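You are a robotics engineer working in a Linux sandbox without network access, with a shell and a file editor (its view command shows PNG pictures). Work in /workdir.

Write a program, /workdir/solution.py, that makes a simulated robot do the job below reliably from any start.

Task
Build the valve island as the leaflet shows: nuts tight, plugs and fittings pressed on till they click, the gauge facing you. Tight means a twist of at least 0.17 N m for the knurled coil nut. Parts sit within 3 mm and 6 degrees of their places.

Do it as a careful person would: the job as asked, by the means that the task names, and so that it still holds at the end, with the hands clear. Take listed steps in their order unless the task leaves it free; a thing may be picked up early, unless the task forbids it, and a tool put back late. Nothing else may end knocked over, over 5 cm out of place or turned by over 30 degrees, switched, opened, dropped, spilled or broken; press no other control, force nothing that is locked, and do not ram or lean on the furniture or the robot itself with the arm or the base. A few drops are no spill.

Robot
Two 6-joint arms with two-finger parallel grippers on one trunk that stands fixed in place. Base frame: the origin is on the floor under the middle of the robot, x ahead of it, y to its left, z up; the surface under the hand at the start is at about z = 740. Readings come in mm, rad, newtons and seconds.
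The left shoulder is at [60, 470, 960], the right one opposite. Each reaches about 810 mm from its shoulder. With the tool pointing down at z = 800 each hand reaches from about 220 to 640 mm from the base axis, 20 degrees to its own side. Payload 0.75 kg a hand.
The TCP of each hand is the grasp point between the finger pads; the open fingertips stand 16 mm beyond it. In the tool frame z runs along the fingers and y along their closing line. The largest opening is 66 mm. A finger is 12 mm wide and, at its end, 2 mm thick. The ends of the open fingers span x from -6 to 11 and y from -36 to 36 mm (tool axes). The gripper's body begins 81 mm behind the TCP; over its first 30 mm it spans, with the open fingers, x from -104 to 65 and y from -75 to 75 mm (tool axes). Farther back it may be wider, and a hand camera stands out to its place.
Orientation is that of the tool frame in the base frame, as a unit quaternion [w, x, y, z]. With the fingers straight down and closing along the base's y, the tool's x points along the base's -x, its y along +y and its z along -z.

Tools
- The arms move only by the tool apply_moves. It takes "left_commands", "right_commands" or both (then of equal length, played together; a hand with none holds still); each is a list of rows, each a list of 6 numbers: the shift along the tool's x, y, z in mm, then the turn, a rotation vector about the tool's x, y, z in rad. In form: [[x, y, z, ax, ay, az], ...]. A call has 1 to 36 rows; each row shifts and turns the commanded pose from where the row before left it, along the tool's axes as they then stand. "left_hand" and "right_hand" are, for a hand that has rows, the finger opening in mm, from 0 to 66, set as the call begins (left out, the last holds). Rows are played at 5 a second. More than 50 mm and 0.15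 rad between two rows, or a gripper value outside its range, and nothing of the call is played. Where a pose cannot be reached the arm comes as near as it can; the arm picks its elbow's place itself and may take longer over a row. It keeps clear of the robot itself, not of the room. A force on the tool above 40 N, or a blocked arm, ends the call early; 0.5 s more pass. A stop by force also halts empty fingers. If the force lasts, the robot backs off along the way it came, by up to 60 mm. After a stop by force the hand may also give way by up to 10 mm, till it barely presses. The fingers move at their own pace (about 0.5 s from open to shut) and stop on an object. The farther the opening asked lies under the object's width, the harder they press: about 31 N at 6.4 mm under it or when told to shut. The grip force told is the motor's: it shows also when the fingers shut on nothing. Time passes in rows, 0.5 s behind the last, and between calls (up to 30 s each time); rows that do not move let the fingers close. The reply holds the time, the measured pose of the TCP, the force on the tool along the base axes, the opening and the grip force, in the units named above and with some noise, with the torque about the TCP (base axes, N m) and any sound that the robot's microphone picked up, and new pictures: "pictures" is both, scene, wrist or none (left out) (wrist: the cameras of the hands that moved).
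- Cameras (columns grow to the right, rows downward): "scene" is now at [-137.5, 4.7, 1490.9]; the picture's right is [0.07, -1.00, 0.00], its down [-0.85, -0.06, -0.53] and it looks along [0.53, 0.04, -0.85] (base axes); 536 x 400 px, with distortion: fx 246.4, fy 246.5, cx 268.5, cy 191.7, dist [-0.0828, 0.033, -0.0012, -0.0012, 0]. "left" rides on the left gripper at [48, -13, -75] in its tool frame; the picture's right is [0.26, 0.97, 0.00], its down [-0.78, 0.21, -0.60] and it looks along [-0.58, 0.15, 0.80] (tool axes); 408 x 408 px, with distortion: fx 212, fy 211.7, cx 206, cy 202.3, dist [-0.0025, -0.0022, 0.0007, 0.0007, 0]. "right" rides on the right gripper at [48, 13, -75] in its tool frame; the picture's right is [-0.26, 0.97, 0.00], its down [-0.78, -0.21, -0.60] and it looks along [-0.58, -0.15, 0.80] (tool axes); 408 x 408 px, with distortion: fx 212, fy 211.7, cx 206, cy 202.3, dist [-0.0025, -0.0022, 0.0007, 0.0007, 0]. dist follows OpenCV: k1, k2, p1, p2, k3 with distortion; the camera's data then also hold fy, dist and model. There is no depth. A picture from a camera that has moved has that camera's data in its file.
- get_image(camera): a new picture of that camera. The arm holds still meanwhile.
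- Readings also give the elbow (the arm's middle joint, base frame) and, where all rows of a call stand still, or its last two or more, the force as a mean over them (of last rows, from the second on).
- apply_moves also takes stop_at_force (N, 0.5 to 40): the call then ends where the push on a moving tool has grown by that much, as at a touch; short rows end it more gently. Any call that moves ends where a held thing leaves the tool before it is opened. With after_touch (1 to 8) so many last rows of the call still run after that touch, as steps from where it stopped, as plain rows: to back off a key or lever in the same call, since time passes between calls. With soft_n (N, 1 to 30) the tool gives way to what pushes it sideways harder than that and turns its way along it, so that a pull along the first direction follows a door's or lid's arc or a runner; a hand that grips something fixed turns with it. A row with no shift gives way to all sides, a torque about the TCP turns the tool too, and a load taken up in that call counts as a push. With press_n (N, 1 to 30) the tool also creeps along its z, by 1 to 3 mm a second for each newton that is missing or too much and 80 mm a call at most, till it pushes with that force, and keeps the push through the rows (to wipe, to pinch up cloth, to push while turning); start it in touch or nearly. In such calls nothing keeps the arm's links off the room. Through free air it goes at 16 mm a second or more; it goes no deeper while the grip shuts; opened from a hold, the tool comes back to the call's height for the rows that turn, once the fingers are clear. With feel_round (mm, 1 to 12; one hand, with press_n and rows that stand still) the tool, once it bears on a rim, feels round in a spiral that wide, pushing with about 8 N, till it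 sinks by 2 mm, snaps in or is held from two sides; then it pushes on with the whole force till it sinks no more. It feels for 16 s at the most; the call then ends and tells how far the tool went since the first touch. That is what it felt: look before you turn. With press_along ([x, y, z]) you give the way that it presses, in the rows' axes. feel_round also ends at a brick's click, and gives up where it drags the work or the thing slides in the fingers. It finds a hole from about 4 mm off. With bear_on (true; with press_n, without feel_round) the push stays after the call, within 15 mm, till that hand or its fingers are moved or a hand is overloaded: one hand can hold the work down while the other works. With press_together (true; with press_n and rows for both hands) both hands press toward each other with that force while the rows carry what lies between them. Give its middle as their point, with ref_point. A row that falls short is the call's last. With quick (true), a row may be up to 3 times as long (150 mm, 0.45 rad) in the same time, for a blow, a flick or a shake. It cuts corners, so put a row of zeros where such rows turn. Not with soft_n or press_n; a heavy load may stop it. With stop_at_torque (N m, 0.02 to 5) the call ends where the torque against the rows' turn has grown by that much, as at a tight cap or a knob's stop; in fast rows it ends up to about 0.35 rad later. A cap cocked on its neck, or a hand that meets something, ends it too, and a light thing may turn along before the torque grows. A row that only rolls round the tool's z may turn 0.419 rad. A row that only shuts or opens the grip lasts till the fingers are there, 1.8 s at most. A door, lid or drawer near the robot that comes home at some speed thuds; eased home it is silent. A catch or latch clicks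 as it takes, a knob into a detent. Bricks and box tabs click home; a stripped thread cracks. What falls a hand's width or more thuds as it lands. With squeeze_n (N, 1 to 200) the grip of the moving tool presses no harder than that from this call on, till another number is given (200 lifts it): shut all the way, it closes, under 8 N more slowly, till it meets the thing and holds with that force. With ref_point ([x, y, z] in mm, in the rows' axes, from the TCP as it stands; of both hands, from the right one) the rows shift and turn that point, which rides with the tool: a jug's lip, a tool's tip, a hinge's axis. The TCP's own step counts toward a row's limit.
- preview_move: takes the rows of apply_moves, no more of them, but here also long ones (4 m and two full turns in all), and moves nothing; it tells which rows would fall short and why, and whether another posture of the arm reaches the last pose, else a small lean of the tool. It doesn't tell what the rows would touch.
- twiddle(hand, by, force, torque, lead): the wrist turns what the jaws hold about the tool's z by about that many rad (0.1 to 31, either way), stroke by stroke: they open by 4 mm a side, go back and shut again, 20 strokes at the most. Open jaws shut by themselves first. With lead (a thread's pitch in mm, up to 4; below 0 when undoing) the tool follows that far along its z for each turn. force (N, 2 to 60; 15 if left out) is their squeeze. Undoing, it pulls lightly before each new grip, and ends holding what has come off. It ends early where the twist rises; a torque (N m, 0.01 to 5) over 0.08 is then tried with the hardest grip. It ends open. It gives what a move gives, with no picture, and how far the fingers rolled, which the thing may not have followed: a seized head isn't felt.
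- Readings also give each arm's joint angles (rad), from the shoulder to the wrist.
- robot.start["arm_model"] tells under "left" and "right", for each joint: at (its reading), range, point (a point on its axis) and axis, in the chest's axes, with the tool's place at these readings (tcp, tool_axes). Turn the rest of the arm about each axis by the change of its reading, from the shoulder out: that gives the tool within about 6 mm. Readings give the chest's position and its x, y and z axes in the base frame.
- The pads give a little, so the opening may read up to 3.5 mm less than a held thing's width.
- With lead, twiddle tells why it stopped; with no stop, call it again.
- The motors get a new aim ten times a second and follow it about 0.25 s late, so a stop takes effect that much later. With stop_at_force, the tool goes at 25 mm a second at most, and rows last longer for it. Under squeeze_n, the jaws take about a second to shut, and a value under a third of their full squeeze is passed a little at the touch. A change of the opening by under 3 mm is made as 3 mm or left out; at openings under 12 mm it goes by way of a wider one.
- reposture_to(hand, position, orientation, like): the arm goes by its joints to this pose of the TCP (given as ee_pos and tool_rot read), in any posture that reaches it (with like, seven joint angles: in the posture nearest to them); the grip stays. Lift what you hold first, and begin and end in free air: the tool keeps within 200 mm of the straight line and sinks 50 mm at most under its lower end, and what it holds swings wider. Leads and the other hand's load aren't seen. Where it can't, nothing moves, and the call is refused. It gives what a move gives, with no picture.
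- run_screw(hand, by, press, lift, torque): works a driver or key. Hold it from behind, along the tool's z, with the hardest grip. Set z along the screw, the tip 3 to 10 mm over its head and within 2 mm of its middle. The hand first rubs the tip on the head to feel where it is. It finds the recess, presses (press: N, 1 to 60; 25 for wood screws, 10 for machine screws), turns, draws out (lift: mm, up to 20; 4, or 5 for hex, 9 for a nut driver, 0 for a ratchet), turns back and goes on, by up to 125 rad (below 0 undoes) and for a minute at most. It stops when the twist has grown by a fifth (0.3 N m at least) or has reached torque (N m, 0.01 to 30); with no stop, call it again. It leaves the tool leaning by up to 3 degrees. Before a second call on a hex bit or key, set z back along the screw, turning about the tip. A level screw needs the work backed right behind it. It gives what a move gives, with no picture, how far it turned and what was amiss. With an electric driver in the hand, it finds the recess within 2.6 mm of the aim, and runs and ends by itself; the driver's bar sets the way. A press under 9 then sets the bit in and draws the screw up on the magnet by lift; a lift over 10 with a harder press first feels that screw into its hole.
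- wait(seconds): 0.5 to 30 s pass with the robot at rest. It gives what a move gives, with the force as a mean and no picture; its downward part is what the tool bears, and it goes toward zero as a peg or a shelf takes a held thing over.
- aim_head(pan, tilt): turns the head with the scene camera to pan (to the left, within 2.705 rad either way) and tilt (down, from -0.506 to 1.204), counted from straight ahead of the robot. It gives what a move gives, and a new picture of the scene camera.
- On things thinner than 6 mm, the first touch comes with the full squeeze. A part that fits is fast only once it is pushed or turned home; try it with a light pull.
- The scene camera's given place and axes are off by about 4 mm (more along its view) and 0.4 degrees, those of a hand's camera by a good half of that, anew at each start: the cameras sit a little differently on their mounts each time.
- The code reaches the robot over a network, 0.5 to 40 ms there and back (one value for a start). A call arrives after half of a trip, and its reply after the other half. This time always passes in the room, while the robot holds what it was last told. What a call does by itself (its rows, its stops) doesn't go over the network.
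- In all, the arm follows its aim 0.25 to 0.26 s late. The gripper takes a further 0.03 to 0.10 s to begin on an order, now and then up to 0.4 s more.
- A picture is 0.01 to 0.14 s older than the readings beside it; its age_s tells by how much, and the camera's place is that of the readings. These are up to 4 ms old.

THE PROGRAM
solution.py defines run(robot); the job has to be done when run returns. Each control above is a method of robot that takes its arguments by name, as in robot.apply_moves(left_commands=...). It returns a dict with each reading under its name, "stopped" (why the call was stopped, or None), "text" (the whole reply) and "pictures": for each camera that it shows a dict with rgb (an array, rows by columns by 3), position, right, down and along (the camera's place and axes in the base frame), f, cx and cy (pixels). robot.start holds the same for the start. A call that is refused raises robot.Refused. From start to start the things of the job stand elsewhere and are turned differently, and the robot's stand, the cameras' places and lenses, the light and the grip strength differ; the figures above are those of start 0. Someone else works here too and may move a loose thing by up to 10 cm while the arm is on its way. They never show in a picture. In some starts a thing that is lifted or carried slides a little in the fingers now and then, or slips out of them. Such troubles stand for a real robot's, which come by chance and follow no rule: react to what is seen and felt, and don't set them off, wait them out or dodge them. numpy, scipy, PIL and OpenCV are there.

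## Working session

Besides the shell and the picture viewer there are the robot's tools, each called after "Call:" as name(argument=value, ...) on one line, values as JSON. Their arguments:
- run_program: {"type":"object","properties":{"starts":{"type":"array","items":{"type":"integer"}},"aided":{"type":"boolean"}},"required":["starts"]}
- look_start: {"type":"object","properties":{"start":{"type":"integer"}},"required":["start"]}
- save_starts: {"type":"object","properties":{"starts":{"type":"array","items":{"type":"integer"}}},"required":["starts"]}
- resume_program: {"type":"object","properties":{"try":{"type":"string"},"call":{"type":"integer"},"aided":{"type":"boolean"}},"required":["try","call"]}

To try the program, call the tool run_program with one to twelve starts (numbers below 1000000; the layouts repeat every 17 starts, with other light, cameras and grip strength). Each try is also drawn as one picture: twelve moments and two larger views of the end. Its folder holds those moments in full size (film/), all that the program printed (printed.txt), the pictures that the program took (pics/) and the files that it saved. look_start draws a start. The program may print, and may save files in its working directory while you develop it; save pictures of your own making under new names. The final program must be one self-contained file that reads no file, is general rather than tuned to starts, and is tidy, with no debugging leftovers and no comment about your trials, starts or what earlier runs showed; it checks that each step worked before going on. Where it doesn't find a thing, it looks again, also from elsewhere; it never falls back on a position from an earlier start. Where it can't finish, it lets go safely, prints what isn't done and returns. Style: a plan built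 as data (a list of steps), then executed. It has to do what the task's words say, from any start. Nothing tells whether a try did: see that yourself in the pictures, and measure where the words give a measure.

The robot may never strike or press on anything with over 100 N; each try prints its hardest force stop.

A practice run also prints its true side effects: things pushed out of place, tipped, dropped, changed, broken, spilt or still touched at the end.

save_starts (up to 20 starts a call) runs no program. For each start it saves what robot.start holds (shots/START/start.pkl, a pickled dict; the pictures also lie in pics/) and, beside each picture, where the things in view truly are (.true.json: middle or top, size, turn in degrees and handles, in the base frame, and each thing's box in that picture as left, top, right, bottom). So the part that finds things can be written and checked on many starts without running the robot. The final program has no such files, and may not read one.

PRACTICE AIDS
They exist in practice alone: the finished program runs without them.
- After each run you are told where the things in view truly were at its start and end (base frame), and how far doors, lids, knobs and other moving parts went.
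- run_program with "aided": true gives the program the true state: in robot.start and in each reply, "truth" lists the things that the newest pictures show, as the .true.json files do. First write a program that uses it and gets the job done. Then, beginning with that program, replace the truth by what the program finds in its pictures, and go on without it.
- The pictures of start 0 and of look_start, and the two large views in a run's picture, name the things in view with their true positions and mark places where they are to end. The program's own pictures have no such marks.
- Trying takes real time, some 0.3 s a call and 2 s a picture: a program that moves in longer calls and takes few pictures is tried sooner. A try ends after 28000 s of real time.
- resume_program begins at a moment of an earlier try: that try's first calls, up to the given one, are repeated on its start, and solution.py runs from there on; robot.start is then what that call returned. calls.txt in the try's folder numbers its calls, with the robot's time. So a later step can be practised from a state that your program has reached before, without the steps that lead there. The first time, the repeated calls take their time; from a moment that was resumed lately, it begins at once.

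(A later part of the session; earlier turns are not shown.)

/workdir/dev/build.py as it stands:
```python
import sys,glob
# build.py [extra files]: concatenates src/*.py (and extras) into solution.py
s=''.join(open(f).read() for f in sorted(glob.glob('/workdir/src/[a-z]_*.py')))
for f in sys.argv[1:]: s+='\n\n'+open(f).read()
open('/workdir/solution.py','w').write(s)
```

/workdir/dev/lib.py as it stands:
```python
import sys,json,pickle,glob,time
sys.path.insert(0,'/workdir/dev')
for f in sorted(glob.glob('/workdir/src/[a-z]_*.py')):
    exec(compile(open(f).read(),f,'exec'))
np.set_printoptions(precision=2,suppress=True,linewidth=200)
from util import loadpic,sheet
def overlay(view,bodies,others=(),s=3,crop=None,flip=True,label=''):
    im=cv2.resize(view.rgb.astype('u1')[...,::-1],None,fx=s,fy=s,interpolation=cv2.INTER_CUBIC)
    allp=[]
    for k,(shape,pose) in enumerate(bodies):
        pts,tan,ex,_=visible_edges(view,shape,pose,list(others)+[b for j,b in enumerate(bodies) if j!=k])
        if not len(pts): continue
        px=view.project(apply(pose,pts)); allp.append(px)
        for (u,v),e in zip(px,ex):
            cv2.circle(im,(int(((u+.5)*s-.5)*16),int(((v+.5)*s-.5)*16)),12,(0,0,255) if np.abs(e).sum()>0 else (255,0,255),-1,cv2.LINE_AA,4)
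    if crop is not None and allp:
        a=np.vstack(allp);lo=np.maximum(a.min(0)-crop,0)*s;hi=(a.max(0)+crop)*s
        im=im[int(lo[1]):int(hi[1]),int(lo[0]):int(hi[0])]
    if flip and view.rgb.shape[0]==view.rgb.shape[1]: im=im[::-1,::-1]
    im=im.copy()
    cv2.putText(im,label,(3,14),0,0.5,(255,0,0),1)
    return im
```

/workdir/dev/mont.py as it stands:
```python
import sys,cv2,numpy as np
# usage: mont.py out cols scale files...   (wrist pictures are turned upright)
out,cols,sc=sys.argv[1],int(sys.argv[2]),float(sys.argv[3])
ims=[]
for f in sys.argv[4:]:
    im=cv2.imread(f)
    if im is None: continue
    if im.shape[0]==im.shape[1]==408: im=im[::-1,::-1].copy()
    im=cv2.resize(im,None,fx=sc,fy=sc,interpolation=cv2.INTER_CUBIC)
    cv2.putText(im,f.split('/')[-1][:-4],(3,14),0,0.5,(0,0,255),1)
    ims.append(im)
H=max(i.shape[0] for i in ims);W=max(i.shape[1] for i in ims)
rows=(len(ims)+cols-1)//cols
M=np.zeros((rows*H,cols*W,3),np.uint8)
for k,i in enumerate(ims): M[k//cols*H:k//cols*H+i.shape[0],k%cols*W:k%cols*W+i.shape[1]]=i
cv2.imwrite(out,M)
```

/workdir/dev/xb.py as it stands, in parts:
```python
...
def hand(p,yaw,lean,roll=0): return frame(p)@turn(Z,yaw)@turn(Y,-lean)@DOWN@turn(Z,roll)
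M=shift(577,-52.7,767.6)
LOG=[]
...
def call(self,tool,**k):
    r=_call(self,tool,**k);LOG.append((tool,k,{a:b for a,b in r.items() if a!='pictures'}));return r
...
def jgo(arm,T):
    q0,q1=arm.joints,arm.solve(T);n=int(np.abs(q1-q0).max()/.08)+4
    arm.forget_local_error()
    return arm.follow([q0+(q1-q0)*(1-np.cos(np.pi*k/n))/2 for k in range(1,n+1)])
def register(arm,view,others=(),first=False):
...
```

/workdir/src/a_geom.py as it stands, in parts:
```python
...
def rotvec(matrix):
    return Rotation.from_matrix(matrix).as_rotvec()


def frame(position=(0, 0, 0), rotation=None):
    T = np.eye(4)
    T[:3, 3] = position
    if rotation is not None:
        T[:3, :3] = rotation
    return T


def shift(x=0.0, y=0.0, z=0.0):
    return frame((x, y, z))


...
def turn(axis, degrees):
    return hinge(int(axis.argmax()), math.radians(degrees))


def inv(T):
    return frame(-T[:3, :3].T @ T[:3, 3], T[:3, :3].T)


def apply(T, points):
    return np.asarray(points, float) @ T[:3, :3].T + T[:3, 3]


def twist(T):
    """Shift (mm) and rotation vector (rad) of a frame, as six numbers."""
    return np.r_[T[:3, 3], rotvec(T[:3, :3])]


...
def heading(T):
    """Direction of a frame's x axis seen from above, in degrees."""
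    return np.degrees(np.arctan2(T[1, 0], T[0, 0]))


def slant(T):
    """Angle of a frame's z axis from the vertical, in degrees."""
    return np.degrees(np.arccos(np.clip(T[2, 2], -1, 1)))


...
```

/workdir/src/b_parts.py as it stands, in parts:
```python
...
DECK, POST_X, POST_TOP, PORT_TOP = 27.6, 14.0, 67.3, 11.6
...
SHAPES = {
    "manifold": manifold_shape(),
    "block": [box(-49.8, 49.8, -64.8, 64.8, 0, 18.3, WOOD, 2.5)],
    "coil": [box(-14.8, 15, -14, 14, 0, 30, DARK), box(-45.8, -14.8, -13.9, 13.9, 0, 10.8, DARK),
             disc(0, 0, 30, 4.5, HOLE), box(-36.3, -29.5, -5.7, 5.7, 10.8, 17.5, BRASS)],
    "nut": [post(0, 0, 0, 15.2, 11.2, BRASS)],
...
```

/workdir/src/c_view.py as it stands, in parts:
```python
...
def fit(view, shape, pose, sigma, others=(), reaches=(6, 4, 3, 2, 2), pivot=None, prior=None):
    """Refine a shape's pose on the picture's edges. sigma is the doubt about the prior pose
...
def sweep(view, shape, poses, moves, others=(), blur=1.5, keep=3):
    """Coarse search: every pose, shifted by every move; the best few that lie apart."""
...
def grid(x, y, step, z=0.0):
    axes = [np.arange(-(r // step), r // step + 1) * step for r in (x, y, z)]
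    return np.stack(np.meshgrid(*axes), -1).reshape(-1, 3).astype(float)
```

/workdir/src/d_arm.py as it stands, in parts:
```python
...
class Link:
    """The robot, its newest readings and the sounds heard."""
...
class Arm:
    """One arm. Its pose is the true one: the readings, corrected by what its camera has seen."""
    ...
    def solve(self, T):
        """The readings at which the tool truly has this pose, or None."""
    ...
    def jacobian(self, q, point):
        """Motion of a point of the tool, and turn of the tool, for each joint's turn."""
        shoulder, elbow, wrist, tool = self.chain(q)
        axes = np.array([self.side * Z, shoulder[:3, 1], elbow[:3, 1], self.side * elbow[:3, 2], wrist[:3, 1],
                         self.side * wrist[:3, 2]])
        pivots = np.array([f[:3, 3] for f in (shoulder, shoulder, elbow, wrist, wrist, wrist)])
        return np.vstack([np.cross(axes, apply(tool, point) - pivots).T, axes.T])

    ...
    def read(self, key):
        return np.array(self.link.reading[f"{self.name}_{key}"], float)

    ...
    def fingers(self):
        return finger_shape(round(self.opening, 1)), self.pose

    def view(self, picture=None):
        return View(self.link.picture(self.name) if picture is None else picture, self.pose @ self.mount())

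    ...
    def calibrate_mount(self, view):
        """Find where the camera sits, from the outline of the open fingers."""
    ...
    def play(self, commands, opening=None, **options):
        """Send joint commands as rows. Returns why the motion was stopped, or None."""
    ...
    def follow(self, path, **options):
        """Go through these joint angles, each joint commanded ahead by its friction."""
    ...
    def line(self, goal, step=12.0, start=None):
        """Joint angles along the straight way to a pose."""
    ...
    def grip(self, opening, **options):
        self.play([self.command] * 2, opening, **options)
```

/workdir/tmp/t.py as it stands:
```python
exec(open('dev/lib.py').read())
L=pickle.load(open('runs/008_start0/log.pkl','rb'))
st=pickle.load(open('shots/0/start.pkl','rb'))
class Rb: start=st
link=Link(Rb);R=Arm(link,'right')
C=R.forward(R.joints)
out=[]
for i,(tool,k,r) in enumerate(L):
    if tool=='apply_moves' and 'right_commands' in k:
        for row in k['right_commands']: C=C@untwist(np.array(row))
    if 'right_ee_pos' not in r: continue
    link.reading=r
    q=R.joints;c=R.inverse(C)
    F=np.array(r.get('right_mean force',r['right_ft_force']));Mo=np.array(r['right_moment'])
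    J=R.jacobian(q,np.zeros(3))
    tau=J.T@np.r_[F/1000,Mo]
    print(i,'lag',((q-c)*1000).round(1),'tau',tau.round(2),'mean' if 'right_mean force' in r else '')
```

```bash
cd /workdir; cat >> dev/xb.py <<'E'
PAD=np.array([3.4,0,13.])
def grasp(p,yaw,lean,roll): return hand(p,yaw,lean,roll)@frame(-PAD)
def creep(arm,goal,point,within=.4,tries=10,verbose=True,zt=1.0,at=.8):
    for k in range(tries):
        q,pose=arm.joints,arm.pose
        m=np.r_[apply(goal,point)-apply(pose,point),rotvec(goal[:3,:3]@pose[:3,:3].T)]
        if verbose: print('    creep',m[:3],np.degrees(m[3:]),arm.bearing)
        if np.linalg.norm(m[:2])<within and abs(m[2])<zt and np.degrees(np.linalg.norm(m[3:]))<at: return True
        J=arm.jacobian(q,point)
        W=np.array([1/within,1/within,1/zt]+[1/np.radians(at)]*3)
        w=np.linalg.solve((J.T*W**2)@J+np.diag(1/np.array([.004,.002,.003,.006,.006,.006])**2)*.3,(J.T*W**2)@m)
        way=np.sign(w)*(np.abs(w)>.0004)
        room=way*(way-arm.bearing)*arm.slack
        step=np.minimum(room,np.maximum(room*.6,.002))
        arm.bearing=arm.bearing+way*step/arm.slack
        arm.play([arm.command+w+way*step])
    return False
def look_at(arm,shape,pose,others=(),coarse=True,view=None):
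    v=view or arm.view();o=[arm.fingers(),*others]
    starts=sweep(v,shape,[pose@turn(Z,a) for a in (-8,0,8)],grid(12,12,1.5),o) if coarse else [pose]
    f=max((fit(v,shape,p,(4,4,1.0,.5,.5,5),o) for p in starts),key=lambda f:f.count)
    print('  look',round(f.share,2),f.count,f.pose[:3,3],heading(f.pose),slant(f.pose))
    return f
def in_hand(arm,shape,rel,view,others=()):
    P=arm.pose
    f=fit(view,shape,P@rel,(2,1,2,3,5,3),[arm.fingers(),*others],(8,6,4,3,2,2),P@frame(PAD))
    r=inv(P)@f.pose
    print('  in hand',round(f.share,2),f.count,twist(frame(-PAD)@r@inv(rel)@frame(PAD))*[1,1,1,57,57,57],np.sqrt(np.diag(np.linalg.inv(f.information+1e-6*np.eye(6))))*[1,1,1,57,57,57])
    return r
def say(arm,tag):
    r=arm.link.reading
    print(tag,len(LOG),arm.pose[:3,3],'F',arm.read('ft_force'),'M',arm.read('moment'),'w',arm.opening,arm.read('gripper_force'),r.get('stopped'),[l for l in r['text'].splitlines() if not l.startswith(('left','right','chest','head','t:'))])
def save(name,*o): pickle.dump(o,open(name+'.pkl','wb'))
E
cat > dev/x3.py <<'E'
def run(robot):
    link=Link(robot);L,R=Arm(link,'left'),Arm(link,'right')
    try:
        for a in (L,R): print(a.calibrate_mount(a.view(robot.start['pictures'][a.name])),a.errors[12:18])
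        jgo(L,hand((520,30,920),0,42,180));register(L,L.view(),first=True)
        jgo(L,hand((500,0,850),-20,45,0));register(L,L.view(),first=True)
        jgo(L,hand((480,60,860),0,40,180));register(L,L.view())
        S=SHAPES['blue valve'];P=shift(379,102,740)@turn(Z,2)@shift(14)
        G=grasp((-4,0,15),0,49,180)
        jgo(L,shift(z=70)@P@G);P=look_at(L,S,P).pose
        L.grip(44)
        L.follow(L.line(shift(z=25)@P@G));P=look_at(L,S,P,coarse=False).pose
        L.follow(L.line(P@G,4));creep(L,P@G,PAD,.6);say(L,'at')
        L.grip(0);say(L,'shut')
        rel=inv(L.pose)@P
        rel=in_hand(L,S,rel,L.view())
        L.follow(L.line(shift(z=120)@L.pose));say(L,'up')
        rel=in_hand(L,S,rel,L.view())
        seat=M@shift(14,55,0)
        L.follow(L.line(shift(z=POST_TOP+8)@seat@inv(rel)));say(L,'over')
        v=L.view();rel=in_hand(L,S,rel,v);register(L,v,[(S,L.pose@rel)])
        pt=rel[:3,3]
        L.follow(L.line(shift(z=POST_TOP+3)@seat@inv(rel),2));creep(L,shift(z=POST_TOP+3)@seat@inv(rel),pt)
        v=L.view();rel=in_hand(L,S,rel,v);register(L,v,[(S,L.pose@rel)])
        creep(L,shift(z=POST_TOP+3)@seat@inv(rel),pt)
        save('state',L.errors,L.covariance,L.command,L.bearing,rel,L.told_mount);say(L,'ready')
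        for z in list(POST_TOP+np.arange(1,-12,-2))+[45,35,31,29,27,25,23,20,10,3,0,-2]:
            L.follow([L.solve(shift(z=z)@seat@inv(rel))]);say(L,'z%.0f'%z);print('       ',twist(inv(seat)@L.pose@rel)*[1,1,1,57,57,57])
        v=L.view();rel=in_hand(L,S,rel,v)
        L.grip(44);say(L,'open')
        L.follow(L.line(L.pose@shift(z=-50)));L.view()
    finally: pickle.dump(LOG,open('log.pkl','wb'))
E
python dev/build.py dev/xb.py dev/x3.py
```

```text
(no output)
```

Call:
run_program(starts=[0])

```text
start 0: the program ran to its end; ended at 85 s after 76 calls; force stops 1, the hardest at 44 N; side effects: none; picture: runs/010_start0/film.png
truly, at the start (base frame, mm): blue valve middle [379.0, 102.0, 753.0], turned -88.0 degrees; solenoid coil middle [624.0, 258.0, 755.0], turned -58.0 degrees; green valve middle [394.0, 237.0, 753.0], turned -106.0 degrees; solenoid coil middle [471.0, 71.0, 755.0], turned -78.0 degrees; red valve middle [377.0, 147.0, 753.0], turned -90.0 degrees; solenoid coil middle [585.0, 139.0, 755.0], turned -113.0 degrees; knurled coil nut middle [397.0, -220.0, 748.0], turned 121.0 degrees; coil plug middle [464.0, -199.0, 754.0], turned -125.0 degrees; knurled coil nut middle [477.0, -314.0, 748.0], turned 72.0 degrees; coil plug middle [527.0, -311.0, 754.0], turned -113.0 degrees; knurled coil nut middle [445.0, -249.0, 748.0], turned 88.0 degrees; coil plug middle [499.0, -247.0, 754.0], turned -75.0 degrees; bronze silencer middle [605.0, -250.0, 770.0], turned -68.0 degrees; bronze silencer middle [631.0, -315.0, 770.0], turned -68.0 degrees; stem elbow middle [660.0, -235.0, 765.0], turned -68.0 degrees; pressure gauge middle [683.0, -294.0, 778.0], turned -68.0 degrees
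truly, at the end (base frame, mm): blue valve middle [577.0, 2.0, 781.0], turned -90.0 degrees; solenoid coil middle [624.0, 258.0, 755.0], turned -58.0 degrees; green valve middle [394.0, 237.0, 753.0], turned -106.0 degrees; solenoid coil middle [471.0, 71.0, 755.0], turned -78.0 degrees; red valve middle [376.0, 150.0, 753.0], turned -91.0 degrees; solenoid coil middle [585.0, 139.0, 755.0], turned -113.0 degrees; knurled coil nut middle [397.0, -220.0, 748.0], turned 121.0 degrees; coil plug middle [464.0, -199.0, 754.0], turned -125.0 degrees; knurled coil nut middle [477.0, -314.0, 748.0], turned 72.0 degrees; coil plug middle [527.0, -311.0, 754.0], turned -113.0 degrees; knurled coil nut middle [445.0, -249.0, 748.0], turned 88.0 degrees; coil plug middle [499.0, -247.0, 754.0], turned -75.0 degrees; bronze silencer middle [605.0, -250.0, 770.0], turned -68.0 degrees; bronze silencer middle [631.0, -315.0, 770.0], turned -68.0 degrees; stem elbow middle [660.0, -235.0, 765.0], turned -68.0 degrees; pressure gauge middle [683.0, -294.0, 778.0], turned -68.0 degrees
0.3   0.06]
z56 60 [574.55   2.69 851.18] F [-8.8 13.8  3.3] M [ 0.03  0.   -0.01] w 27.4 30.3 None ['stops so far: 1, the hardest at 44 N']
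        [-0.75  0.   55.92 -0.06  0.28  0.06]
z45 61 [575.7    1.98 850.7 ] F [ 0.7 -5.1 10.8] M [0.3  0.14 0.24] w 27.4 30.9 None ['stops so far: 1, the hardest at 44 N']
        [ 1.04 -0.85 55.81 -0.12 -1.05 -0.34]
z35 62 [576.36   1.57 850.28] F [-18.8  19.6  15.2] M [ 0.26 -0.12  0.05] w 27.4 31.5 None ['stops so far: 1, the hardest at 44 N']
        [ 1.75 -1.32 55.41 -0.57 -1.13  0.22]
z31 63 [576.57   1.53 850.27] F [-9.6  5.4 17.1] M [0.58 0.19 0.37] w 27.4 30.5 None ['stops so far: 1, the hardest at 44 N']
        [ 1.91 -1.43 55.39 -0.87 -1.04  0.45]
z29 64 [576.77   1.59 850.18] F [-12.5   7.8  18.3] M [0.56 0.19 0.37] w 27.4 31.6 None ['stops so far: 1, the hardest at 44 N']
        [ 2.17 -1.38 55.33 -0.92 -1.15  0.5 ]
z27 65 [577.3    1.61 850.16] F [-16.5  12.   20. ] M [0.54 0.13 0.4 ] w 27.4 30.7 None ['stops so far: 1, the hardest at 44 N']
        [ 2.76 -1.41 55.34 -1.03 -1.27  0.54]
z25 66 [577.47   1.56 850.08] F [-18.5  16.4  22.1] M [0.53 0.13 0.41] w 27.4 31.2 None ['stops so far: 1, the hardest at 44 N']
        [ 2.98 -1.44 55.29 -1.   -1.4   0.54]
z23 67 [577.65   1.49 849.86] F [-15.9   9.5  21. ] M [0.57 0.12 0.46] w 27.4 31.6 None ['stops so far: 1, the hardest at 44 N']
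        [ 3.27 -1.49 55.14 -1.05 -1.62  0.72]
z20 68 [578.03   1.43 849.25] F [-18.4  15.4  22.5] M [0.58 0.09 0.53] w 27.6 30.9 None ['stops so far: 1, the hardest at 44 N']
        [ 3.74 -1.57 54.58 -1.05 -1.81  0.66]
z10 69 [582.07   1.88 843.82] F [-18.8  16.8  23.5] M [0.5  0.   0.29] w 27.4 31.3 None ['stops so far: 1, the hardest at 44 N']
        [ 8.06 -1.22 49.33 -1.21 -2.41  0.53]
z3 70 [582.16   2.79 809.72] F [ 5.2 -1.4  3.4] M [ 0.16 -0.25 -0.05] w 27.4 31.1 None ['stops so far: 1, the hardest at 44 N']
        [ 7.43 -0.54 14.8  -1.33 -0.91 -0.05]
z0 71 [582.21   2.83 807.52] F [-1.9  7.5  6.1] M [-0.15 -0.23 -0.15] w 27.4 30.5 None ['stops so far: 1, the hardest at 44 N']
        [ 7.47 -0.5  12.6  -1.47 -0.87  0.18]
z-2 72 [582.16   2.85 806.62] F [2.3 0.4 5.3] M [-0.06 -0.11  0.1 ] w 27.4 31.1 None ['stops so far: 1, the hardest at 44 N']
        [ 7.47 -0.41 11.72 -1.26 -0.98  0.11]
  in hand 0.86 130 [  2.44   0.2  -11.45   0.36  -2.26  -0.13] [0.15 0.08 0.14 0.6  0.73 0.73]
open 74 [573.95   1.62 794.49] F [0.4 0.2 2.7] M [-0.08 -0.08 -0.02] w 44.3 0.1 None ['stops so far: 1, the hardest at 44 N']
```

```bash
cd /workdir; head -75 runs/010_start0/printed.txt; ls runs/010_start0/pics/*.png; python dev/mont.py tmp/m1.png 4 1.1 runs/010_start0/pics/0[0-9][1-9]_left.png runs/010_start0/pics/0[1-9]0_left.png
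```

```text
True [ 0.51  1.32  1.99 -0.    0.   -0.  ]
True [ 0.26  0.53  1.22  0.    0.   -0.  ]
  reg 0.91 867 [ -3.1  -12.1    4.85   0.03  -3.45  -2.  ] [0.31 0.26 0.41 0.11 0.16 0.07]
  reg 0.83 1250 [-0.24 -0.83  0.6   0.23  0.41 -0.06] [0.17 0.11 0.12 0.05 0.11 0.06]
  reg 0.9 1079 [-0.55 -0.3  -0.68 -0.06 -0.32  0.11] [0.16 0.15 0.35 0.08 0.13 0.06]
  look 1.0 156 [392.5  102.59 739.45] 1.569773463686838 0.11879207306664781
  look 1.0 156 [392.4  102.66 739.32] 1.6335583653965544 0.13450121650222782
    creep [-2.33  5.26 -7.08] [1.05 0.3  0.37] [ 1.  1. -1. -1. -1.  1.]
    creep [-2.02  4.86 -6.6 ] [0.48 0.37 0.68] [-0.2  1.   0.2  0.2 -1.  -0.2]
    creep [-1.81  4.8  -6.59] [0.55 0.46 0.84] [-0.68  1.    0.68  0.68 -1.    0.52]
    creep [-1.1   3.41 -6.  ] [0.28 0.12 0.8 ] [-1.    1.    0.93  1.   -1.    0.81]
    creep [-0.73  3.05 -5.93] [ 0.46 -0.12  0.68] [-1.  1.  1.  1. -1.  1.]
    creep [-0.87  2.93 -5.99] [ 0.52 -0.01  0.74] [-1.  1.  1.  1. -1.  1.]
    creep [-0.58  2.68 -5.72] [ 0.53 -0.23  0.75] [-1.  1.  1.  1. -1.  1.]
    creep [-0.44  2.57 -5.51] [ 0.48 -0.29  0.74] [-1.  1.  1.  1. -1.  1.]
    creep [-0.33  2.45 -5.52] [ 0.46 -0.3   0.76] [-1.  1.  1.  1. -1.  1.]
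    creep [-0.33  2.48 -5.4 ] [ 0.51 -0.36  0.78] [-1.  1.  1.  1. -1.  1.]
at 25 [376.81  99.31 766.2 ] F [-0.1  1.   1.2] M [ 0.    0.07 -0.01] w 43.9 0.0 stopped in row 1 (left hand): the force on the tool passed its limit at 44 N (the readings are from after the stop); the commanded pose is now the measured one ['stops so far: 1, the hardest at 44 N', 'stopped in row 1 (left hand): the force on the tool passed its limit at 44 N (the readings are from after the stop); the commanded pose is now the measured one']
shut 26 [376.9   99.51 766.3 ] F [0.6 0.5 0.2] M [-0.05  0.08 -0.02] w 27.4 31.0 None ['stops so far: 1, the hardest at 44 N']
  in hand 0.97 146 [-0.06  3.06 -0.05 -0.41  0.31  1.33] [0.12 0.1  0.17 0.73 0.62 0.84]
up 28 [374.51 101.96 884.43] F [-0.9  0.2 -6. ] M [-0.07  0.03 -0.05] w 27.4 30.7 None ['stops so far: 1, the hardest at 44 N']
  in hand 0.93 139 [-0.11  0.12  0.36 -0.24  0.75 -0.43] [0.15 0.11 0.23 0.78 0.68 0.86]
over 30 [571.73   3.97 864.38] F [-9.8 14.1  0.3] M [-0.01 -0.07  0.02] w 27.4 31.1 None ['stops so far: 1, the hardest at 44 N']
  in hand 0.93 140 [-0.13 -0.    0.18  0.14 -0.35  0.05] [0.14 0.09 0.2  0.71 0.65 0.77]
  reg 0.92 140 [ 0.59 -0.42 -0.35  0.02  0.05 -0.04] [0.22 0.45 0.35 0.2  0.19 0.11]
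    creep [ 0.55 -0.54  1.22] [ 0.36 -0.25 -0.36] [-0.74  1.   -1.   -1.   -0.    1.  ]
    creep [ 0.06 -0.37  3.48] [-0.11 -0.09  0.11] [-0.74  1.   -1.   -1.   -0.6  -0.2 ]
    creep [ 0.35 -1.1   6.75] [-0.62 -0.13  0.37] [ 0.3  -0.2  -1.   -1.    0.36 -0.2 ]
    creep [ 0.72 -0.95  5.56] [-0.56 -0.09  0.22] [ 0.72 -0.68 -1.   -1.    0.8   0.52]
    creep [-0.59  0.23 -6.79] [ 0.32  0.39 -0.55] [ 1.   -0.87 -1.   -1.    1.    0.81]
    creep [ 0.83  2.46 -2.23] [0.39 0.14 0.17] [-0.2   0.25  0.2   0.2  -0.2  -0.28]
    creep [1.99 1.14 2.39] [-0.08 -0.17  0.35] [-0.68  0.7   0.68  0.2   0.52 -0.71]
    creep [-0.05 -1.36 -2.7 ] [-0.17  0.08 -0.31] [-1.   -0.32 -0.33 -0.52  0.52  0.32]
    creep [0.17 0.29 3.15] [ 0.11 -0.16  0.41] [-1.    0.47  0.47  0.39 -0.39  0.32]
    creep [-0.45 -0.8  -1.69] [ 0.26 -0.09 -0.29] [ 0.2  -0.41 -0.41 -0.44  0.44  0.73]
  in hand 0.95 142 [ 0.02  0.03  0.08  0.12 -0.15  0.01] [0.15 0.09 0.21 0.72 0.64 0.79]
  reg 0.97 112 [-0.09  0.19 -0.29  0.03 -0.04 -0.1 ] [0.27 0.68 0.52 0.27 0.23 0.14]
    creep [-1.11 -0.28 -2.55] [-0.2  -0.06  0.11] [ 0.68  0.44  0.44 -0.44 -0.42 -0.31]
    creep [-0.19  0.67  1.22] [ 0.14 -0.18  0.08] [ 1.    0.77  0.77  0.42 -0.42  0.48]
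    creep [ 0.81 -0.91  3.45] [-0.34 -0.3  -0.04] [ 1.   -0.29 -0.29 -0.43  0.43 -0.41]
    creep [ 0.79 -0.43  1.87] [-0.24 -0.27 -0.04] [ 1.   -0.72 -0.72 -0.83 -0.43  0.44]
    creep [-1.65  1.15 -3.98] [ 0.28  0.47 -0.12] [-0.2  -0.89 -0.97 -1.   -0.87  0.77]
    creep [ 0.35  0.69 -0.85] [ 0.13 -0.18 -0.1 ] [ 0.52  0.25  0.21  0.2   0.25 -0.29]
    creep [ 1.05 -2.12  1.71] [-0.59 -0.4  -0.22] [-0.39  0.7   0.69 -0.52  0.25 -0.72]
    creep [-0.15  1.05  0.45] [-0.1   0.09  0.35] [-0.39  0.7  -0.33 -0.92 -0.5   0.31]
    creep [0.84 0.19 1.06] [-0.   -0.32 -0.05] [-0.39 -0.32 -0.33  0.23  0.4   0.73]
    creep [-0.04  1.19 -1.46] [ 0.3  -0.09 -0.01] [-0.79 -0.73 -0.73 -0.51 -0.44  0.73]
ready 53 [576.09   3.41 867.23] F [ 6.4 -8.9 -1.4] M [0.07 0.05 0.03] w 27.4 30.5 None ['stops so far: 1, the hardest at 44 N']
z68 54 [574.59   3.38 857.36] F [  8.9 -11.3  -0.9] M [ 0.02 -0.09 -0.04] w 27.4 31.0 None ['stops so far: 1, the hardest at 44 N']
        [-0.88  0.55 62.   -0.27  0.62 -0.08]
z66 55 [574.57   3.48 857.65] F [-3.3  4.8 -1.4] M [-0.1   0.03 -0.12] w 27.4 31.4 None ['stops so far: 1, the hardest at 44 N']
        [-0.79  0.76 62.35 -0.02  0.4  -0.12]
z64 56 [574.58   3.29 857.61] F [-5.   8.2  1.2] M [-0.04  0.01 -0.08] w 27.4 31.2 None ['stops so far: 1, the hardest at 44 N']
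        [-0.72  0.63 62.35 -0.05  0.28  0.13]
z62 57 [574.84   2.44 857.44] F [-2.9  3.5  2.2] M [ 0.15 -0.07  0.  ] w 27.4 30.7 None ['stops so far: 1, the hardest at 44 N']
        [-0.39 -0.34 62.21 -0.21  0.13 -0.02]
z60 58 [574.77   2.14 856.84] F [0.5 2.3 1.6] M [0.07 0.03 0.05] w 27.4 30.8 None ['stops so far: 1, the hardest at 44 N']
        [-0.46 -0.72 61.62 -0.43  0.14  0.09]
z58 59 [574.43   2.39 853.63] F [-2.6  5.9  2.6] M [0.06 0.04 0.04] w 27.4 30.7 None ['stops so far: 1, the hardest at 44 N']
        [-0.88 -0.38 58.37 -0.24  0.3   0.06]
z56 60 [574.55   2.69 851.18] F [-8.8 13.8  3.3] M [ 0.03  0.   -0.01] w 27.4 30.3 None ['stops so far: 1, the hardest at 44 N']
        [-0.75  0.   55.92 -0.06  0.28  0.06]
z45 61 [575.7    1.98 850.7 ] F [ 0.7 -5.1 10.8] M [0.3  0.14 0.24] w 27.4 30.9 None ['stops so far: 1, the hardest at 44 N']
        [ 1.04 -0.85 55.81 -0.12 -1.05 -0.34]
z35 62 [576.36   1.57 850.28] F [-18.8  19.6  15.2] M [ 0.26 -0.12  0.05] w 27.4 31.5 None ['stops so far: 1, the hardest at 44 N']
        [ 1.75 -1.32 55.41 -0.57 -1.13  0.22]
z31 63 [576.57   1.53 850.27] F [-9.6  5.4 17.1] M [0.58 0.19 0.37] w 27.4 30.5 None ['stops so far: 1, the hardest at 44 N']
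        [ 1.91 -1.43 55.39 -0.87 -1.04  0.45]
z29 64 [576.77   1.59 850.18] F [-12.5   7.8  18.3] M [0.56 0.19 0.37] w 27.4 31.6 None ['stops so far: 1, the hardest at 44 N']
        [ 2.17 -1.38 55.33 -0.92 -1.15  0.5 ]
z27 65 [577.3    1.61 850.16] F [-16.5  12.   20. ] M [0.54 0.13 0.4 ] w 27.4 30.7 None ['stops so far: 1, the hardest at 44 N']
        [ 2.76 -1.41 55.34 -1.03 -1.27  0.54]
z25 66 [577.47   1.56 850.08] F [-18.5  16.4  22.1] M [0.53 0.13 0.41] w 27.4 31.2 None ['stops so far: 1, the hardest at 44 N']
        [ 2.98 -1.44 55.29 -1.   -1.4   0.54]
z23 67 [577.65   1.49 849.86] F [-15.9   9.5  21. ] M [0.57 0.12 0.46] w 27.4 31.6 None ['stops so far: 1, the hardest at 44 N']
runs/010_start0/pics/000_left.png
runs/010_start0/pics/000_right.png
runs/010_start0/pics/000_scene.png
runs/010_start0/pics/004_left.png
runs/010_start0/pics/008_left.png
runs/010_start0/pics/012_left.png
runs/010_start0/pics/014_left.png
runs/010_start0/pics/018_left.png
runs/010_start0/pics/033_left.png
runs/010_start0/pics/035_left.png
runs/010_start0/pics/038_left.png
runs/010_start0/pics/051_left.png
runs/010_start0/pics/085_left.png
runs/010_start0/pics/089_left.png[ WARN:0@0.131] global loadsave.cpp:275 findDecoder imread_('runs/010_start0/pics/0[1-9]0_left.png'): can't open/read file: check file path/integrity
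```

View /workdir/tmp/m1.png

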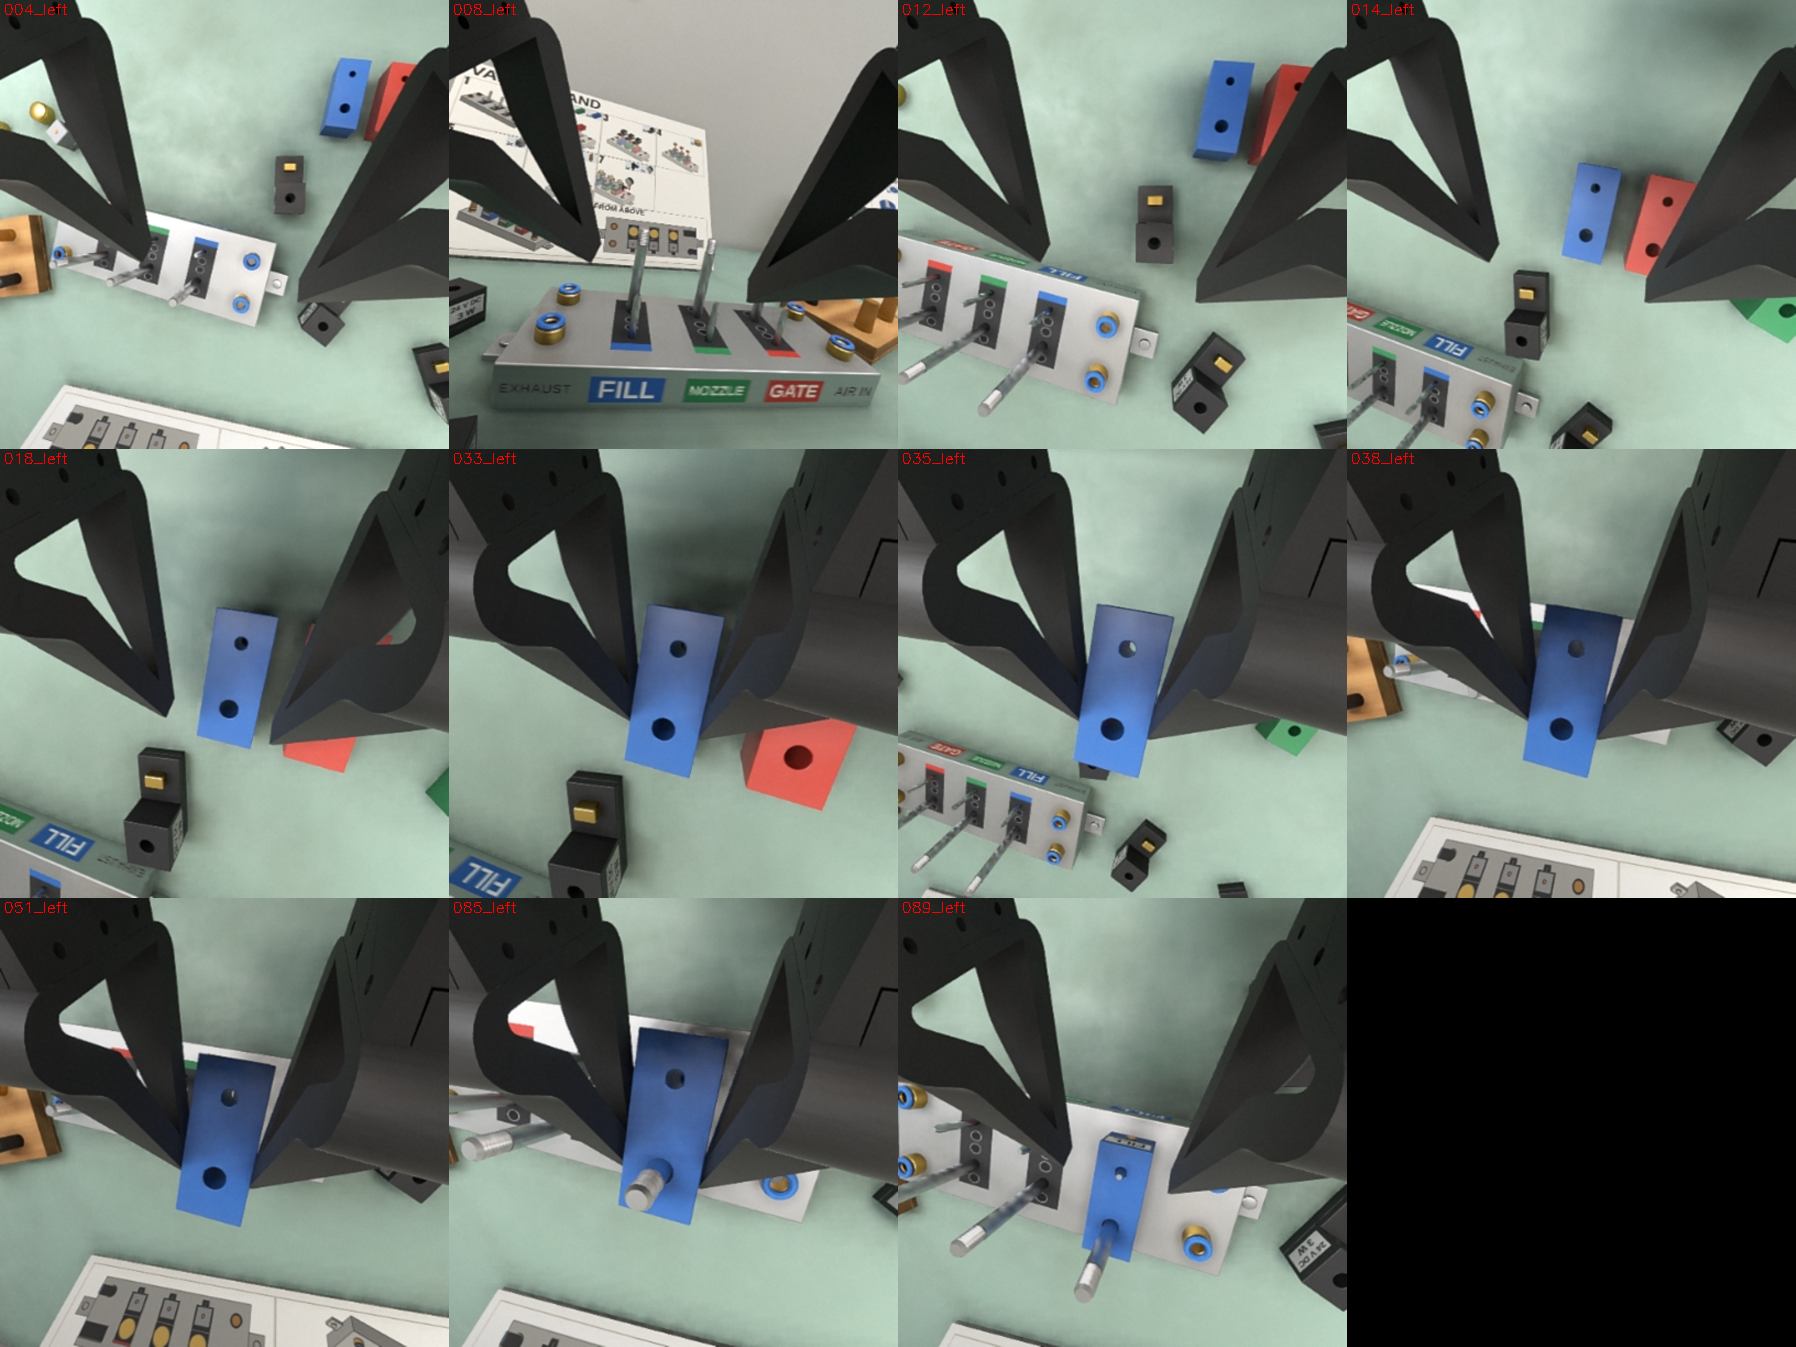

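```bash
cd /workdir; sed -i 's/008_start0/009_start0/' tmp/t.py; sed -i "s/print(i,'lag'.*/print(i,'lag',((q-c)*1000).round(1),'F',F,'M',Mo)/" tmp/t.py; python tmp/t.py 2>/dev/null| head -90
```

```text
0 lag [ 0.1 -0.4  0.2  2.1  0.4 -0. ] F [-1.1 -0.2 -1. ] M [-0.03 -0.05 -0.08]
1 lag [-2.7  6.6 -7.3  1.2 14.5 -1. ] F [-9.  -9.7  0.3] M [ 0.07  0.09 -0.13]
2 lag [ -8.    7.9 -11.   -0.1  11.4  -5.2] F [ -7.5 -10.7   0.6] M [-0.04 -0.01 -0.1 ]
3 lag [ -7.8   8.4 -12.3   0.1  12.   -5.2] F [ -7.88 -10.78   1.01] M [ 0.01 -0.04 -0.09]
4 lag [ -7.8   8.8 -12.7   0.   11.8  -5.2] F [ -7.6  -10.35   1.23] M [-0.02  0.01 -0.13]
5 lag [ -7.7   8.9 -12.8   0.   11.6  -5.2] F [ -7.01 -10.12   0.92] M [-0.03 -0.02 -0.13]
6 lag [ -7.5   8.9 -12.8   0.1  11.6  -5.2] F [-7.05 -9.68  0.95] M [ 0.   -0.02 -0.1 ]
7 lag [ -7.4   9.  -13.    0.   11.4  -5.2] F [-6.47 -9.81  1.03] M [-0.03 -0.02 -0.1 ]
8 lag [ -7.4   9.2 -13.2  -0.3  11.3  -7.2] F [-6.53 -9.16  1.17] M [-0.04  0.   -0.08]
9 lag [ -7.2   9.7 -14.3  -0.1  12.   -7.2] F [-6.24 -8.59  0.86] M [ 0.01 -0.03 -0.08]
10 lag [ -7.1   9.8 -14.4  -0.1  11.8  -7.2] F [-6.02 -8.8   0.87] M [-0.02  0.   -0.11]
11 lag [ -7.2   9.5 -13.5  -0.3  11.1  -6.9] F [-5.3 -8.9  1.5] M [ 0.   -0.01 -0.07]
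12 lag [ -7.   10.1 -14.7  -0.1  11.3  -7.2] F [-5.3 -7.5  0.9] M [-0.02 -0.01 -0.09]
13 lag [ -6.9   9.9 -14.1  -0.5  11.4  -6.9] F [-5.4 -7.3  1.5] M [-0.01 -0.01 -0.09]
14 lag [ -6.8  10.6 -15.2  -0.3  11.5  -7.2] F [-4.8 -7.2  1.3] M [-0.02 -0.04 -0.06]
15 lag [ -6.9  10.2 -14.5  -0.5  10.7  -6.9] F [-5.4 -6.5  1.4] M [ 0.    0.01 -0.1 ]
16 lag [ -6.6  10.7 -15.5  -0.3  11.1  -7.2] F [-5.3 -6.5  0.7] M [-0.02 -0.03 -0.07]
17 lag [ -6.7  10.9 -15.6  -0.3  11.3  -6.9] F [-4.9 -6.6  0.1] M [ 0.02 -0.04 -0.1 ]
18 lag [ -6.5  11.5 -16.7  -0.1  11.5  -7.2] F [-4.8 -6.8 -0.2] M [ 0.   -0.03 -0.04]
19 lag [ -7.2   9.1 -11.5  -1.1   9.1  -7.8] F [ -9.  -12.6   1.3] M [ 0.1  -0.06  0.01]
20 lag [ -6.   14.3 -21.6   1.   13.3 -11.2] F [-4.3 -6.4  0.8] M [-0.01 -0.03 -0.06]
21 lag [ -7.    9.4 -11.6  -1.    8.8  -7.8] F [-5.1 -6.5  0.7] M [ 0.   -0.05 -0.07]
22 lag [ -5.9  14.5 -21.8   1.   13.  -11.2] F [-4.4 -6.9  0.3] M [-0.02 -0.06 -0.03]
23 lag [ -6.9  10.  -12.9  -0.8   9.3  -7.8] F [-4.8 -7.3  1. ] M [-0.01 -0.03 -0.06]
24 lag [ -5.8  15.1 -23.5   1.1  12.  -11.2] F [1.9 1.9 1.3] M [-0.01  0.05 -0.06]
25 lag [ -6.7  10.7 -14.8  -1.   10.4  -7.8] F [ -7.8 -12.2   0.9] M [ 0.04 -0.09  0.  ]
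26 lag [ -5.6  15.5 -24.    1.   11.7 -11.2] F [2.5 2.2 1.1] M [ 0.01  0.03 -0.02]
27 lag [ -5.6  15.7 -23.9   0.8  11.5 -11. ] F [1.3 2.9 1.8] M [-0.04  0.08 -0.08]
28 lag [ -5.5  15.8 -23.8   1.1  11.7 -11.2] F [1.8 2.2 1.3] M [-0.04  0.03 -0.08]
29 lag [ -5.3  15.8 -23.5   0.8  11.9 -11. ] F [2.3 1.7 1.4] M [-0.03  0.02 -0.07]
30 lag [ -5.1  16.4 -23.6   1.   11.8 -11.2] F [2.  2.3 0.8] M [-0.02 -0.01 -0.03]
31 lag [ -5.1  16.5 -23.4   0.9  11.6 -11. ] F [1.7 1.9 0.1] M [-0.06  0.04 -0.03]
32 lag [ -5.   16.5 -23.4   1.1  11.9 -11.2] F [0.4 1.1 0.7] M [-0.06  0.03 -0.04]
33 lag [ -5.   16.6 -23.2   1.   11.7 -11. ] F [1.1 1.4 0.7] M [-0.03  0.01 -0.05]
34 lag [ -4.9  16.7 -23.2   1.2  12.  -11.2] F [1.3 1.7 1.6] M [-0.04  0.03 -0.05]
35 lag [ -4.6  15.6 -19.6  -2.2   9.7  -8.2] F [0.4 0.7 0.1] M [-0.04  0.04 -0.06]
36 lag [ -5.1  16.3 -22.    0.9  11.2 -11.2] F [1.5 0.8 0.3] M [-0.03  0.02 -0.05]
37 lag [ -4.8  15.7 -19.6  -2.2   9.6  -8.2] F [0.4 1.5 1.4] M [ 0.    0.07 -0.06]
38 lag [ -5.1  16.6 -22.    1.   11.1 -11.2] F [0.3 0.7 0.3] M [-0.01  0.04 -0.06]
39 lag [ -4.7  15.9 -19.4  -2.1   9.7  -9.2] F [0.6 0.6 1.2] M [-0.02  0.07 -0.05]
40 lag [ -5.   16.7 -21.8   1.   11.2 -12.2] F [1.2 0.  1.4] M [ 0.    0.05 -0.04]
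41 lag [ -4.7  16.1 -19.4  -2.1   9.6  -9.2] F [-0.1  0.7  0.9] M [-0.03  0.05 -0.04]
42 lag [ -4.9  16.8 -21.6   1.1  11.4 -12.2] F [0.6 0.2 1. ] M [-0.04  0.02 -0.05]
43 lag [  3.   22.1 -11.8 -12.6   9.3  10.8] F [ 4.5  6.7 -2.8] M [-0.06 -0.02 -0.08]
44 lag [  2.9  22.1 -11.7 -12.6   9.4  10.8] F [ 4.63  6.17 -2.83] M [-0.07 -0.02 -0.08]
45 lag [  2.6  21.6 -11.4 -12.4   9.4  10.8] F [ 5.12  6.2  -2.77] M [-0.06  0.   -0.06]
46 lag [  2.8  21.5 -11.2 -12.3   9.5  10.8] F [ 4.75  6.26 -2.66] M [-0.06  0.   -0.06]
47 lag [  2.7  21.4 -11.1 -12.3   9.6  10.8] F [ 4.39  6.06 -2.89] M [-0.06  0.02 -0.07]
48 lag [  2.5  20.8 -10.3 -12.5   9.1  10.8] F [ 4.42  5.91 -2.44] M [-0.07  0.03 -0.08]
49 lag [  2.4  20.7 -10.2 -12.5   9.2  10.8] F [ 4.4   5.41 -2.82] M [-0.03 -0.04 -0.09]
50 lag [  2.4  20.5 -10.2 -12.5   9.3  10.8] F [ 4.37  5.61 -2.62] M [-0.03  0.01 -0.12]
51 lag [  2.1  20.1 -10.  -12.6   9.5  10.8] F [ 3.81  5.31 -2.47] M [-0.03  0.01 -0.06]
52 lag [  1.7  19.5  -9.2 -12.6   9.1  10.7] F [ 3.8  5.2 -3.1] M [-0.05  0.02 -0.06]
53 lag [  1.9  19.5  -9.6 -12.6   9.4  10.8] F [ 4.4  4.8 -2.5] M [-0.05  0.05 -0.1 ]
54 lag [  1.6  19.2  -9.1 -12.6   9.3  10.7] F [ 3.7  4.5 -2. ] M [-0.03  0.   -0.1 ]
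55 lag [  1.5  18.5  -7.9 -12.7   7.5  10.8] F [ 4.8  5.7 -2.6] M [ 0.    0.   -0.05]
56 lag [  1.2  18.   -7.4 -12.8   7.5  10.7] F [ 4.8  6.3 -3.3] M [-0.01 -0.06 -0.06]
57 lag [  1.5  18.   -6.7 -12.8   7.2  10.8] F [ 5.6  6.4 -2.3] M [-0.02  0.03 -0.05]
58 lag [  1.3  17.5  -6.  -12.8   6.7  10.7] F [ 4.1  5.5 -2.6] M [-0.09  0.03 -0.08]
59 lag [  1.5  16.9  -5.8 -12.7   7.5  10.8] F [ 4.4  6.  -2.1] M [-0.03  0.05 -0.04]
60 lag [ -0.2  14.7  -2.2 -12.8   5.8   9.8] F [ 0.2  1.1 -1.9] M [ 0.04 -0.03  0.02]
61 lag [  1.4  16.4  -5.6 -12.7   7.7  10.8] F [ 2.9  3.8 -2.5] M [-0.03  0.02 -0.06]
62 lag [ -0.4  15.2  -3.1 -13.    9.    9.8] F [ 1.3  0.9 -3.1] M [ 0.09 -0.05 -0.02]
63 lag [  1.1  16.6  -5.9 -12.8   7.5   9.8] F [ 3.6  4.  -1.9] M [-0.03  0.02 -0.07]
64 lag [ -0.5  14.7  -2.5 -12.9   5.7   8.8] F [ 0.5  0.2 -1.1] M [ 0.   -0.03  0.01]
65 lag [  1.1  16.4  -5.9 -12.8   7.6   9.8] F [ 4.3  5.5 -2.3] M [-0.07  0.04 -0.04]
66 lag [ -0.5  14.2  -2.7 -12.9   7.    8.8] F [ 1.   0.4 -2.2] M [ 0.04 -0.04 -0.01]
67 lag [  1.1  16.   -6.2 -12.8   8.9   9.8] F [ 2.5  3.5 -1.9] M [-0.02 -0.04 -0.02]
68 lag [  1.3  16.   -6.5 -13.    8.6  10. ] F [ 1.5  3.2 -3. ] M [-0.02  0.01 -0.02]
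69 lag [  1.2  16.1  -6.6 -12.9   8.6   9.8] F [ 1.3  3.6 -2.3] M [-0.01  0.02 -0.03]
70 lag [  1.   15.8  -6.5 -12.5   8.5  10. ] F [ 2.2  2.6 -3.1] M [-0.02 -0.05 -0.07]
71 lag [  1.   15.6  -6.5 -12.4   8.6   9.8] F [ 2.1  1.9 -1.8] M [-0.03 -0.02 -0.02]
72 lag [  1.1  15.6  -6.5 -12.5   8.5  10. ] F [ 2.6  3.8 -2.3] M [-0.05 -0.03 -0.04]
73 lag [  0.6  15.5  -6.8 -11.5   8.6   9.8] F [ 3.5  1.7 -1.9] M [-0.01  0.01 -0.06]
74 lag [  0.7  15.2  -6.7 -11.7   8.5  10. ] F [ 1.9  3.3 -2.2] M [ 0.01  0.   -0.03]
75 lag [  0.7  15.   -6.7 -11.5   8.7   9.8] F [ 2.3  1.  -2. ] M [ 0.   -0.04 -0.05]
76 lag [  1.3  14.6  -5.4 -14.5   7.   12.8] F [ 1.4  2.7 -2.2] M [ 0.01  0.   -0.01]
77 lag [  0.5  14.4  -6.1 -11.5   9.    9.8] F [ 1.1  2.3 -2.4] M [-0.01  0.    0.  ]
78 lag [  1.   13.9  -4.9 -14.5   7.3  12.8] F [ 1.8  1.9 -1.6] M [-0.02  0.   -0.05]
79 lag [  0.3  14.   -5.5 -11.5   7.5   9.8] F [ 1.4  2.1 -1.5] M [-0.01  0.01 -0.06]
80 lag [  0.9  13.3  -4.2 -14.4   5.9  12.8] F [ 2.1  2.7 -1.6] M [ 0.   -0.01 -0.04]
81 lag [  0.3  13.6  -5.5 -11.5   7.7   9.8] F [ 0.9  1.6 -2.1] M [ 0.01  0.01 -0.06]
82 lag [  0.9  13.1  -4.2 -14.4   6.   12.8] F [ 2.   1.9 -1.6] M [-0.02 -0.03 -0.03]
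83 lag [  0.3  13.4  -5.5 -11.5   7.7   9.8] F [ 1.2  2.  -1.6] M [ 0.   -0.01 -0.02]
```

```bash
cd /workdir; sed -n '24,29p;50,56p' runs/010_start0/calls.txt; ls runs/010_start0; cat >> dev/xb.py <<'E'
def dump(name,link,arms,**more):
    pickle.dump(({a.name:{k:v for k,v in a.__dict__.items() if k!='link'} for a in arms},more),open(name+'.pkl','wb'));print('saved',name,'at call',len(LOG))
def load(robot,path):
    link=Link(robot);d,more=pickle.load(open(path,'rb'));arms=[]
    for n in ('left','right'):
        a=Arm.__new__(Arm);a.__dict__.update(d[n]);a.link=link;arms.append(a)
    return link,arms[0],arms[1],more
E
cat > dev/x4.py <<'E'
def run(robot):
    link=Link(robot);L=Arm.__new__(Arm);L.link=link;L.name='left';L.side=-1;L.shoulder=np.array([60,470,960.])
    L.errors,L.covariance,L.command,L.bearing,rel,L.told_mount=pickle.load(open('/workdir/runs/010_start0/state.pkl','rb'))
    L.droop,L.slack=L.DROOP.copy(),L.SLACK.copy()
    seat=M@shift(14,55,0);S=SHAPES['blue valve']
    def where(tag): say(L,tag);print('       ',twist(inv(seat)@L.pose@rel)*[1,1,1,57,57,57])
    try:
      for off in ((2,0),(0,-2.5),(-2,2),(0,0)):
        L.follow(L.line(shift(*off,POST_TOP+14)@seat@inv(rel),6))
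        L.follow(L.line(shift(*off,POST_TOP+5)@seat@inv(rel),2));where('above')
        down=(L.pose[:3,:3].T@-Z).tolist()
        for k in range(3):
            r=link.call('apply_moves',left_commands=[[0]*6]*36,press_n=6,press_along=down,feel_round=4);where('felt')
            L.command=L.joints
            v=L.view();rel=in_hand(L,S,rel,v);where('seen')
            if (inv(seat)@L.pose@rel)[2,3]<40: break
    finally: pickle.dump(LOG,open('log.pkl','wb'))
E
python dev/build.py dev/xb.py dev/x4.py
```

```text
24 44.1 s apply_moves
25 45.1 s apply_moves
26 46.2 s apply_moves
27 46.2 s get_image
28 48.9 s apply_moves
29 48.9 s get_image
50 67.0 s apply_moves
51 67.7 s apply_moves
52 68.4 s apply_moves
53 69.2 s apply_moves
54 69.9 s apply_moves
55 70.6 s apply_moves
56 71.3 s apply_moves
calls.txt
film
film.png
log.pkl
pics
printed.txt
solution.py
state.pkl
```

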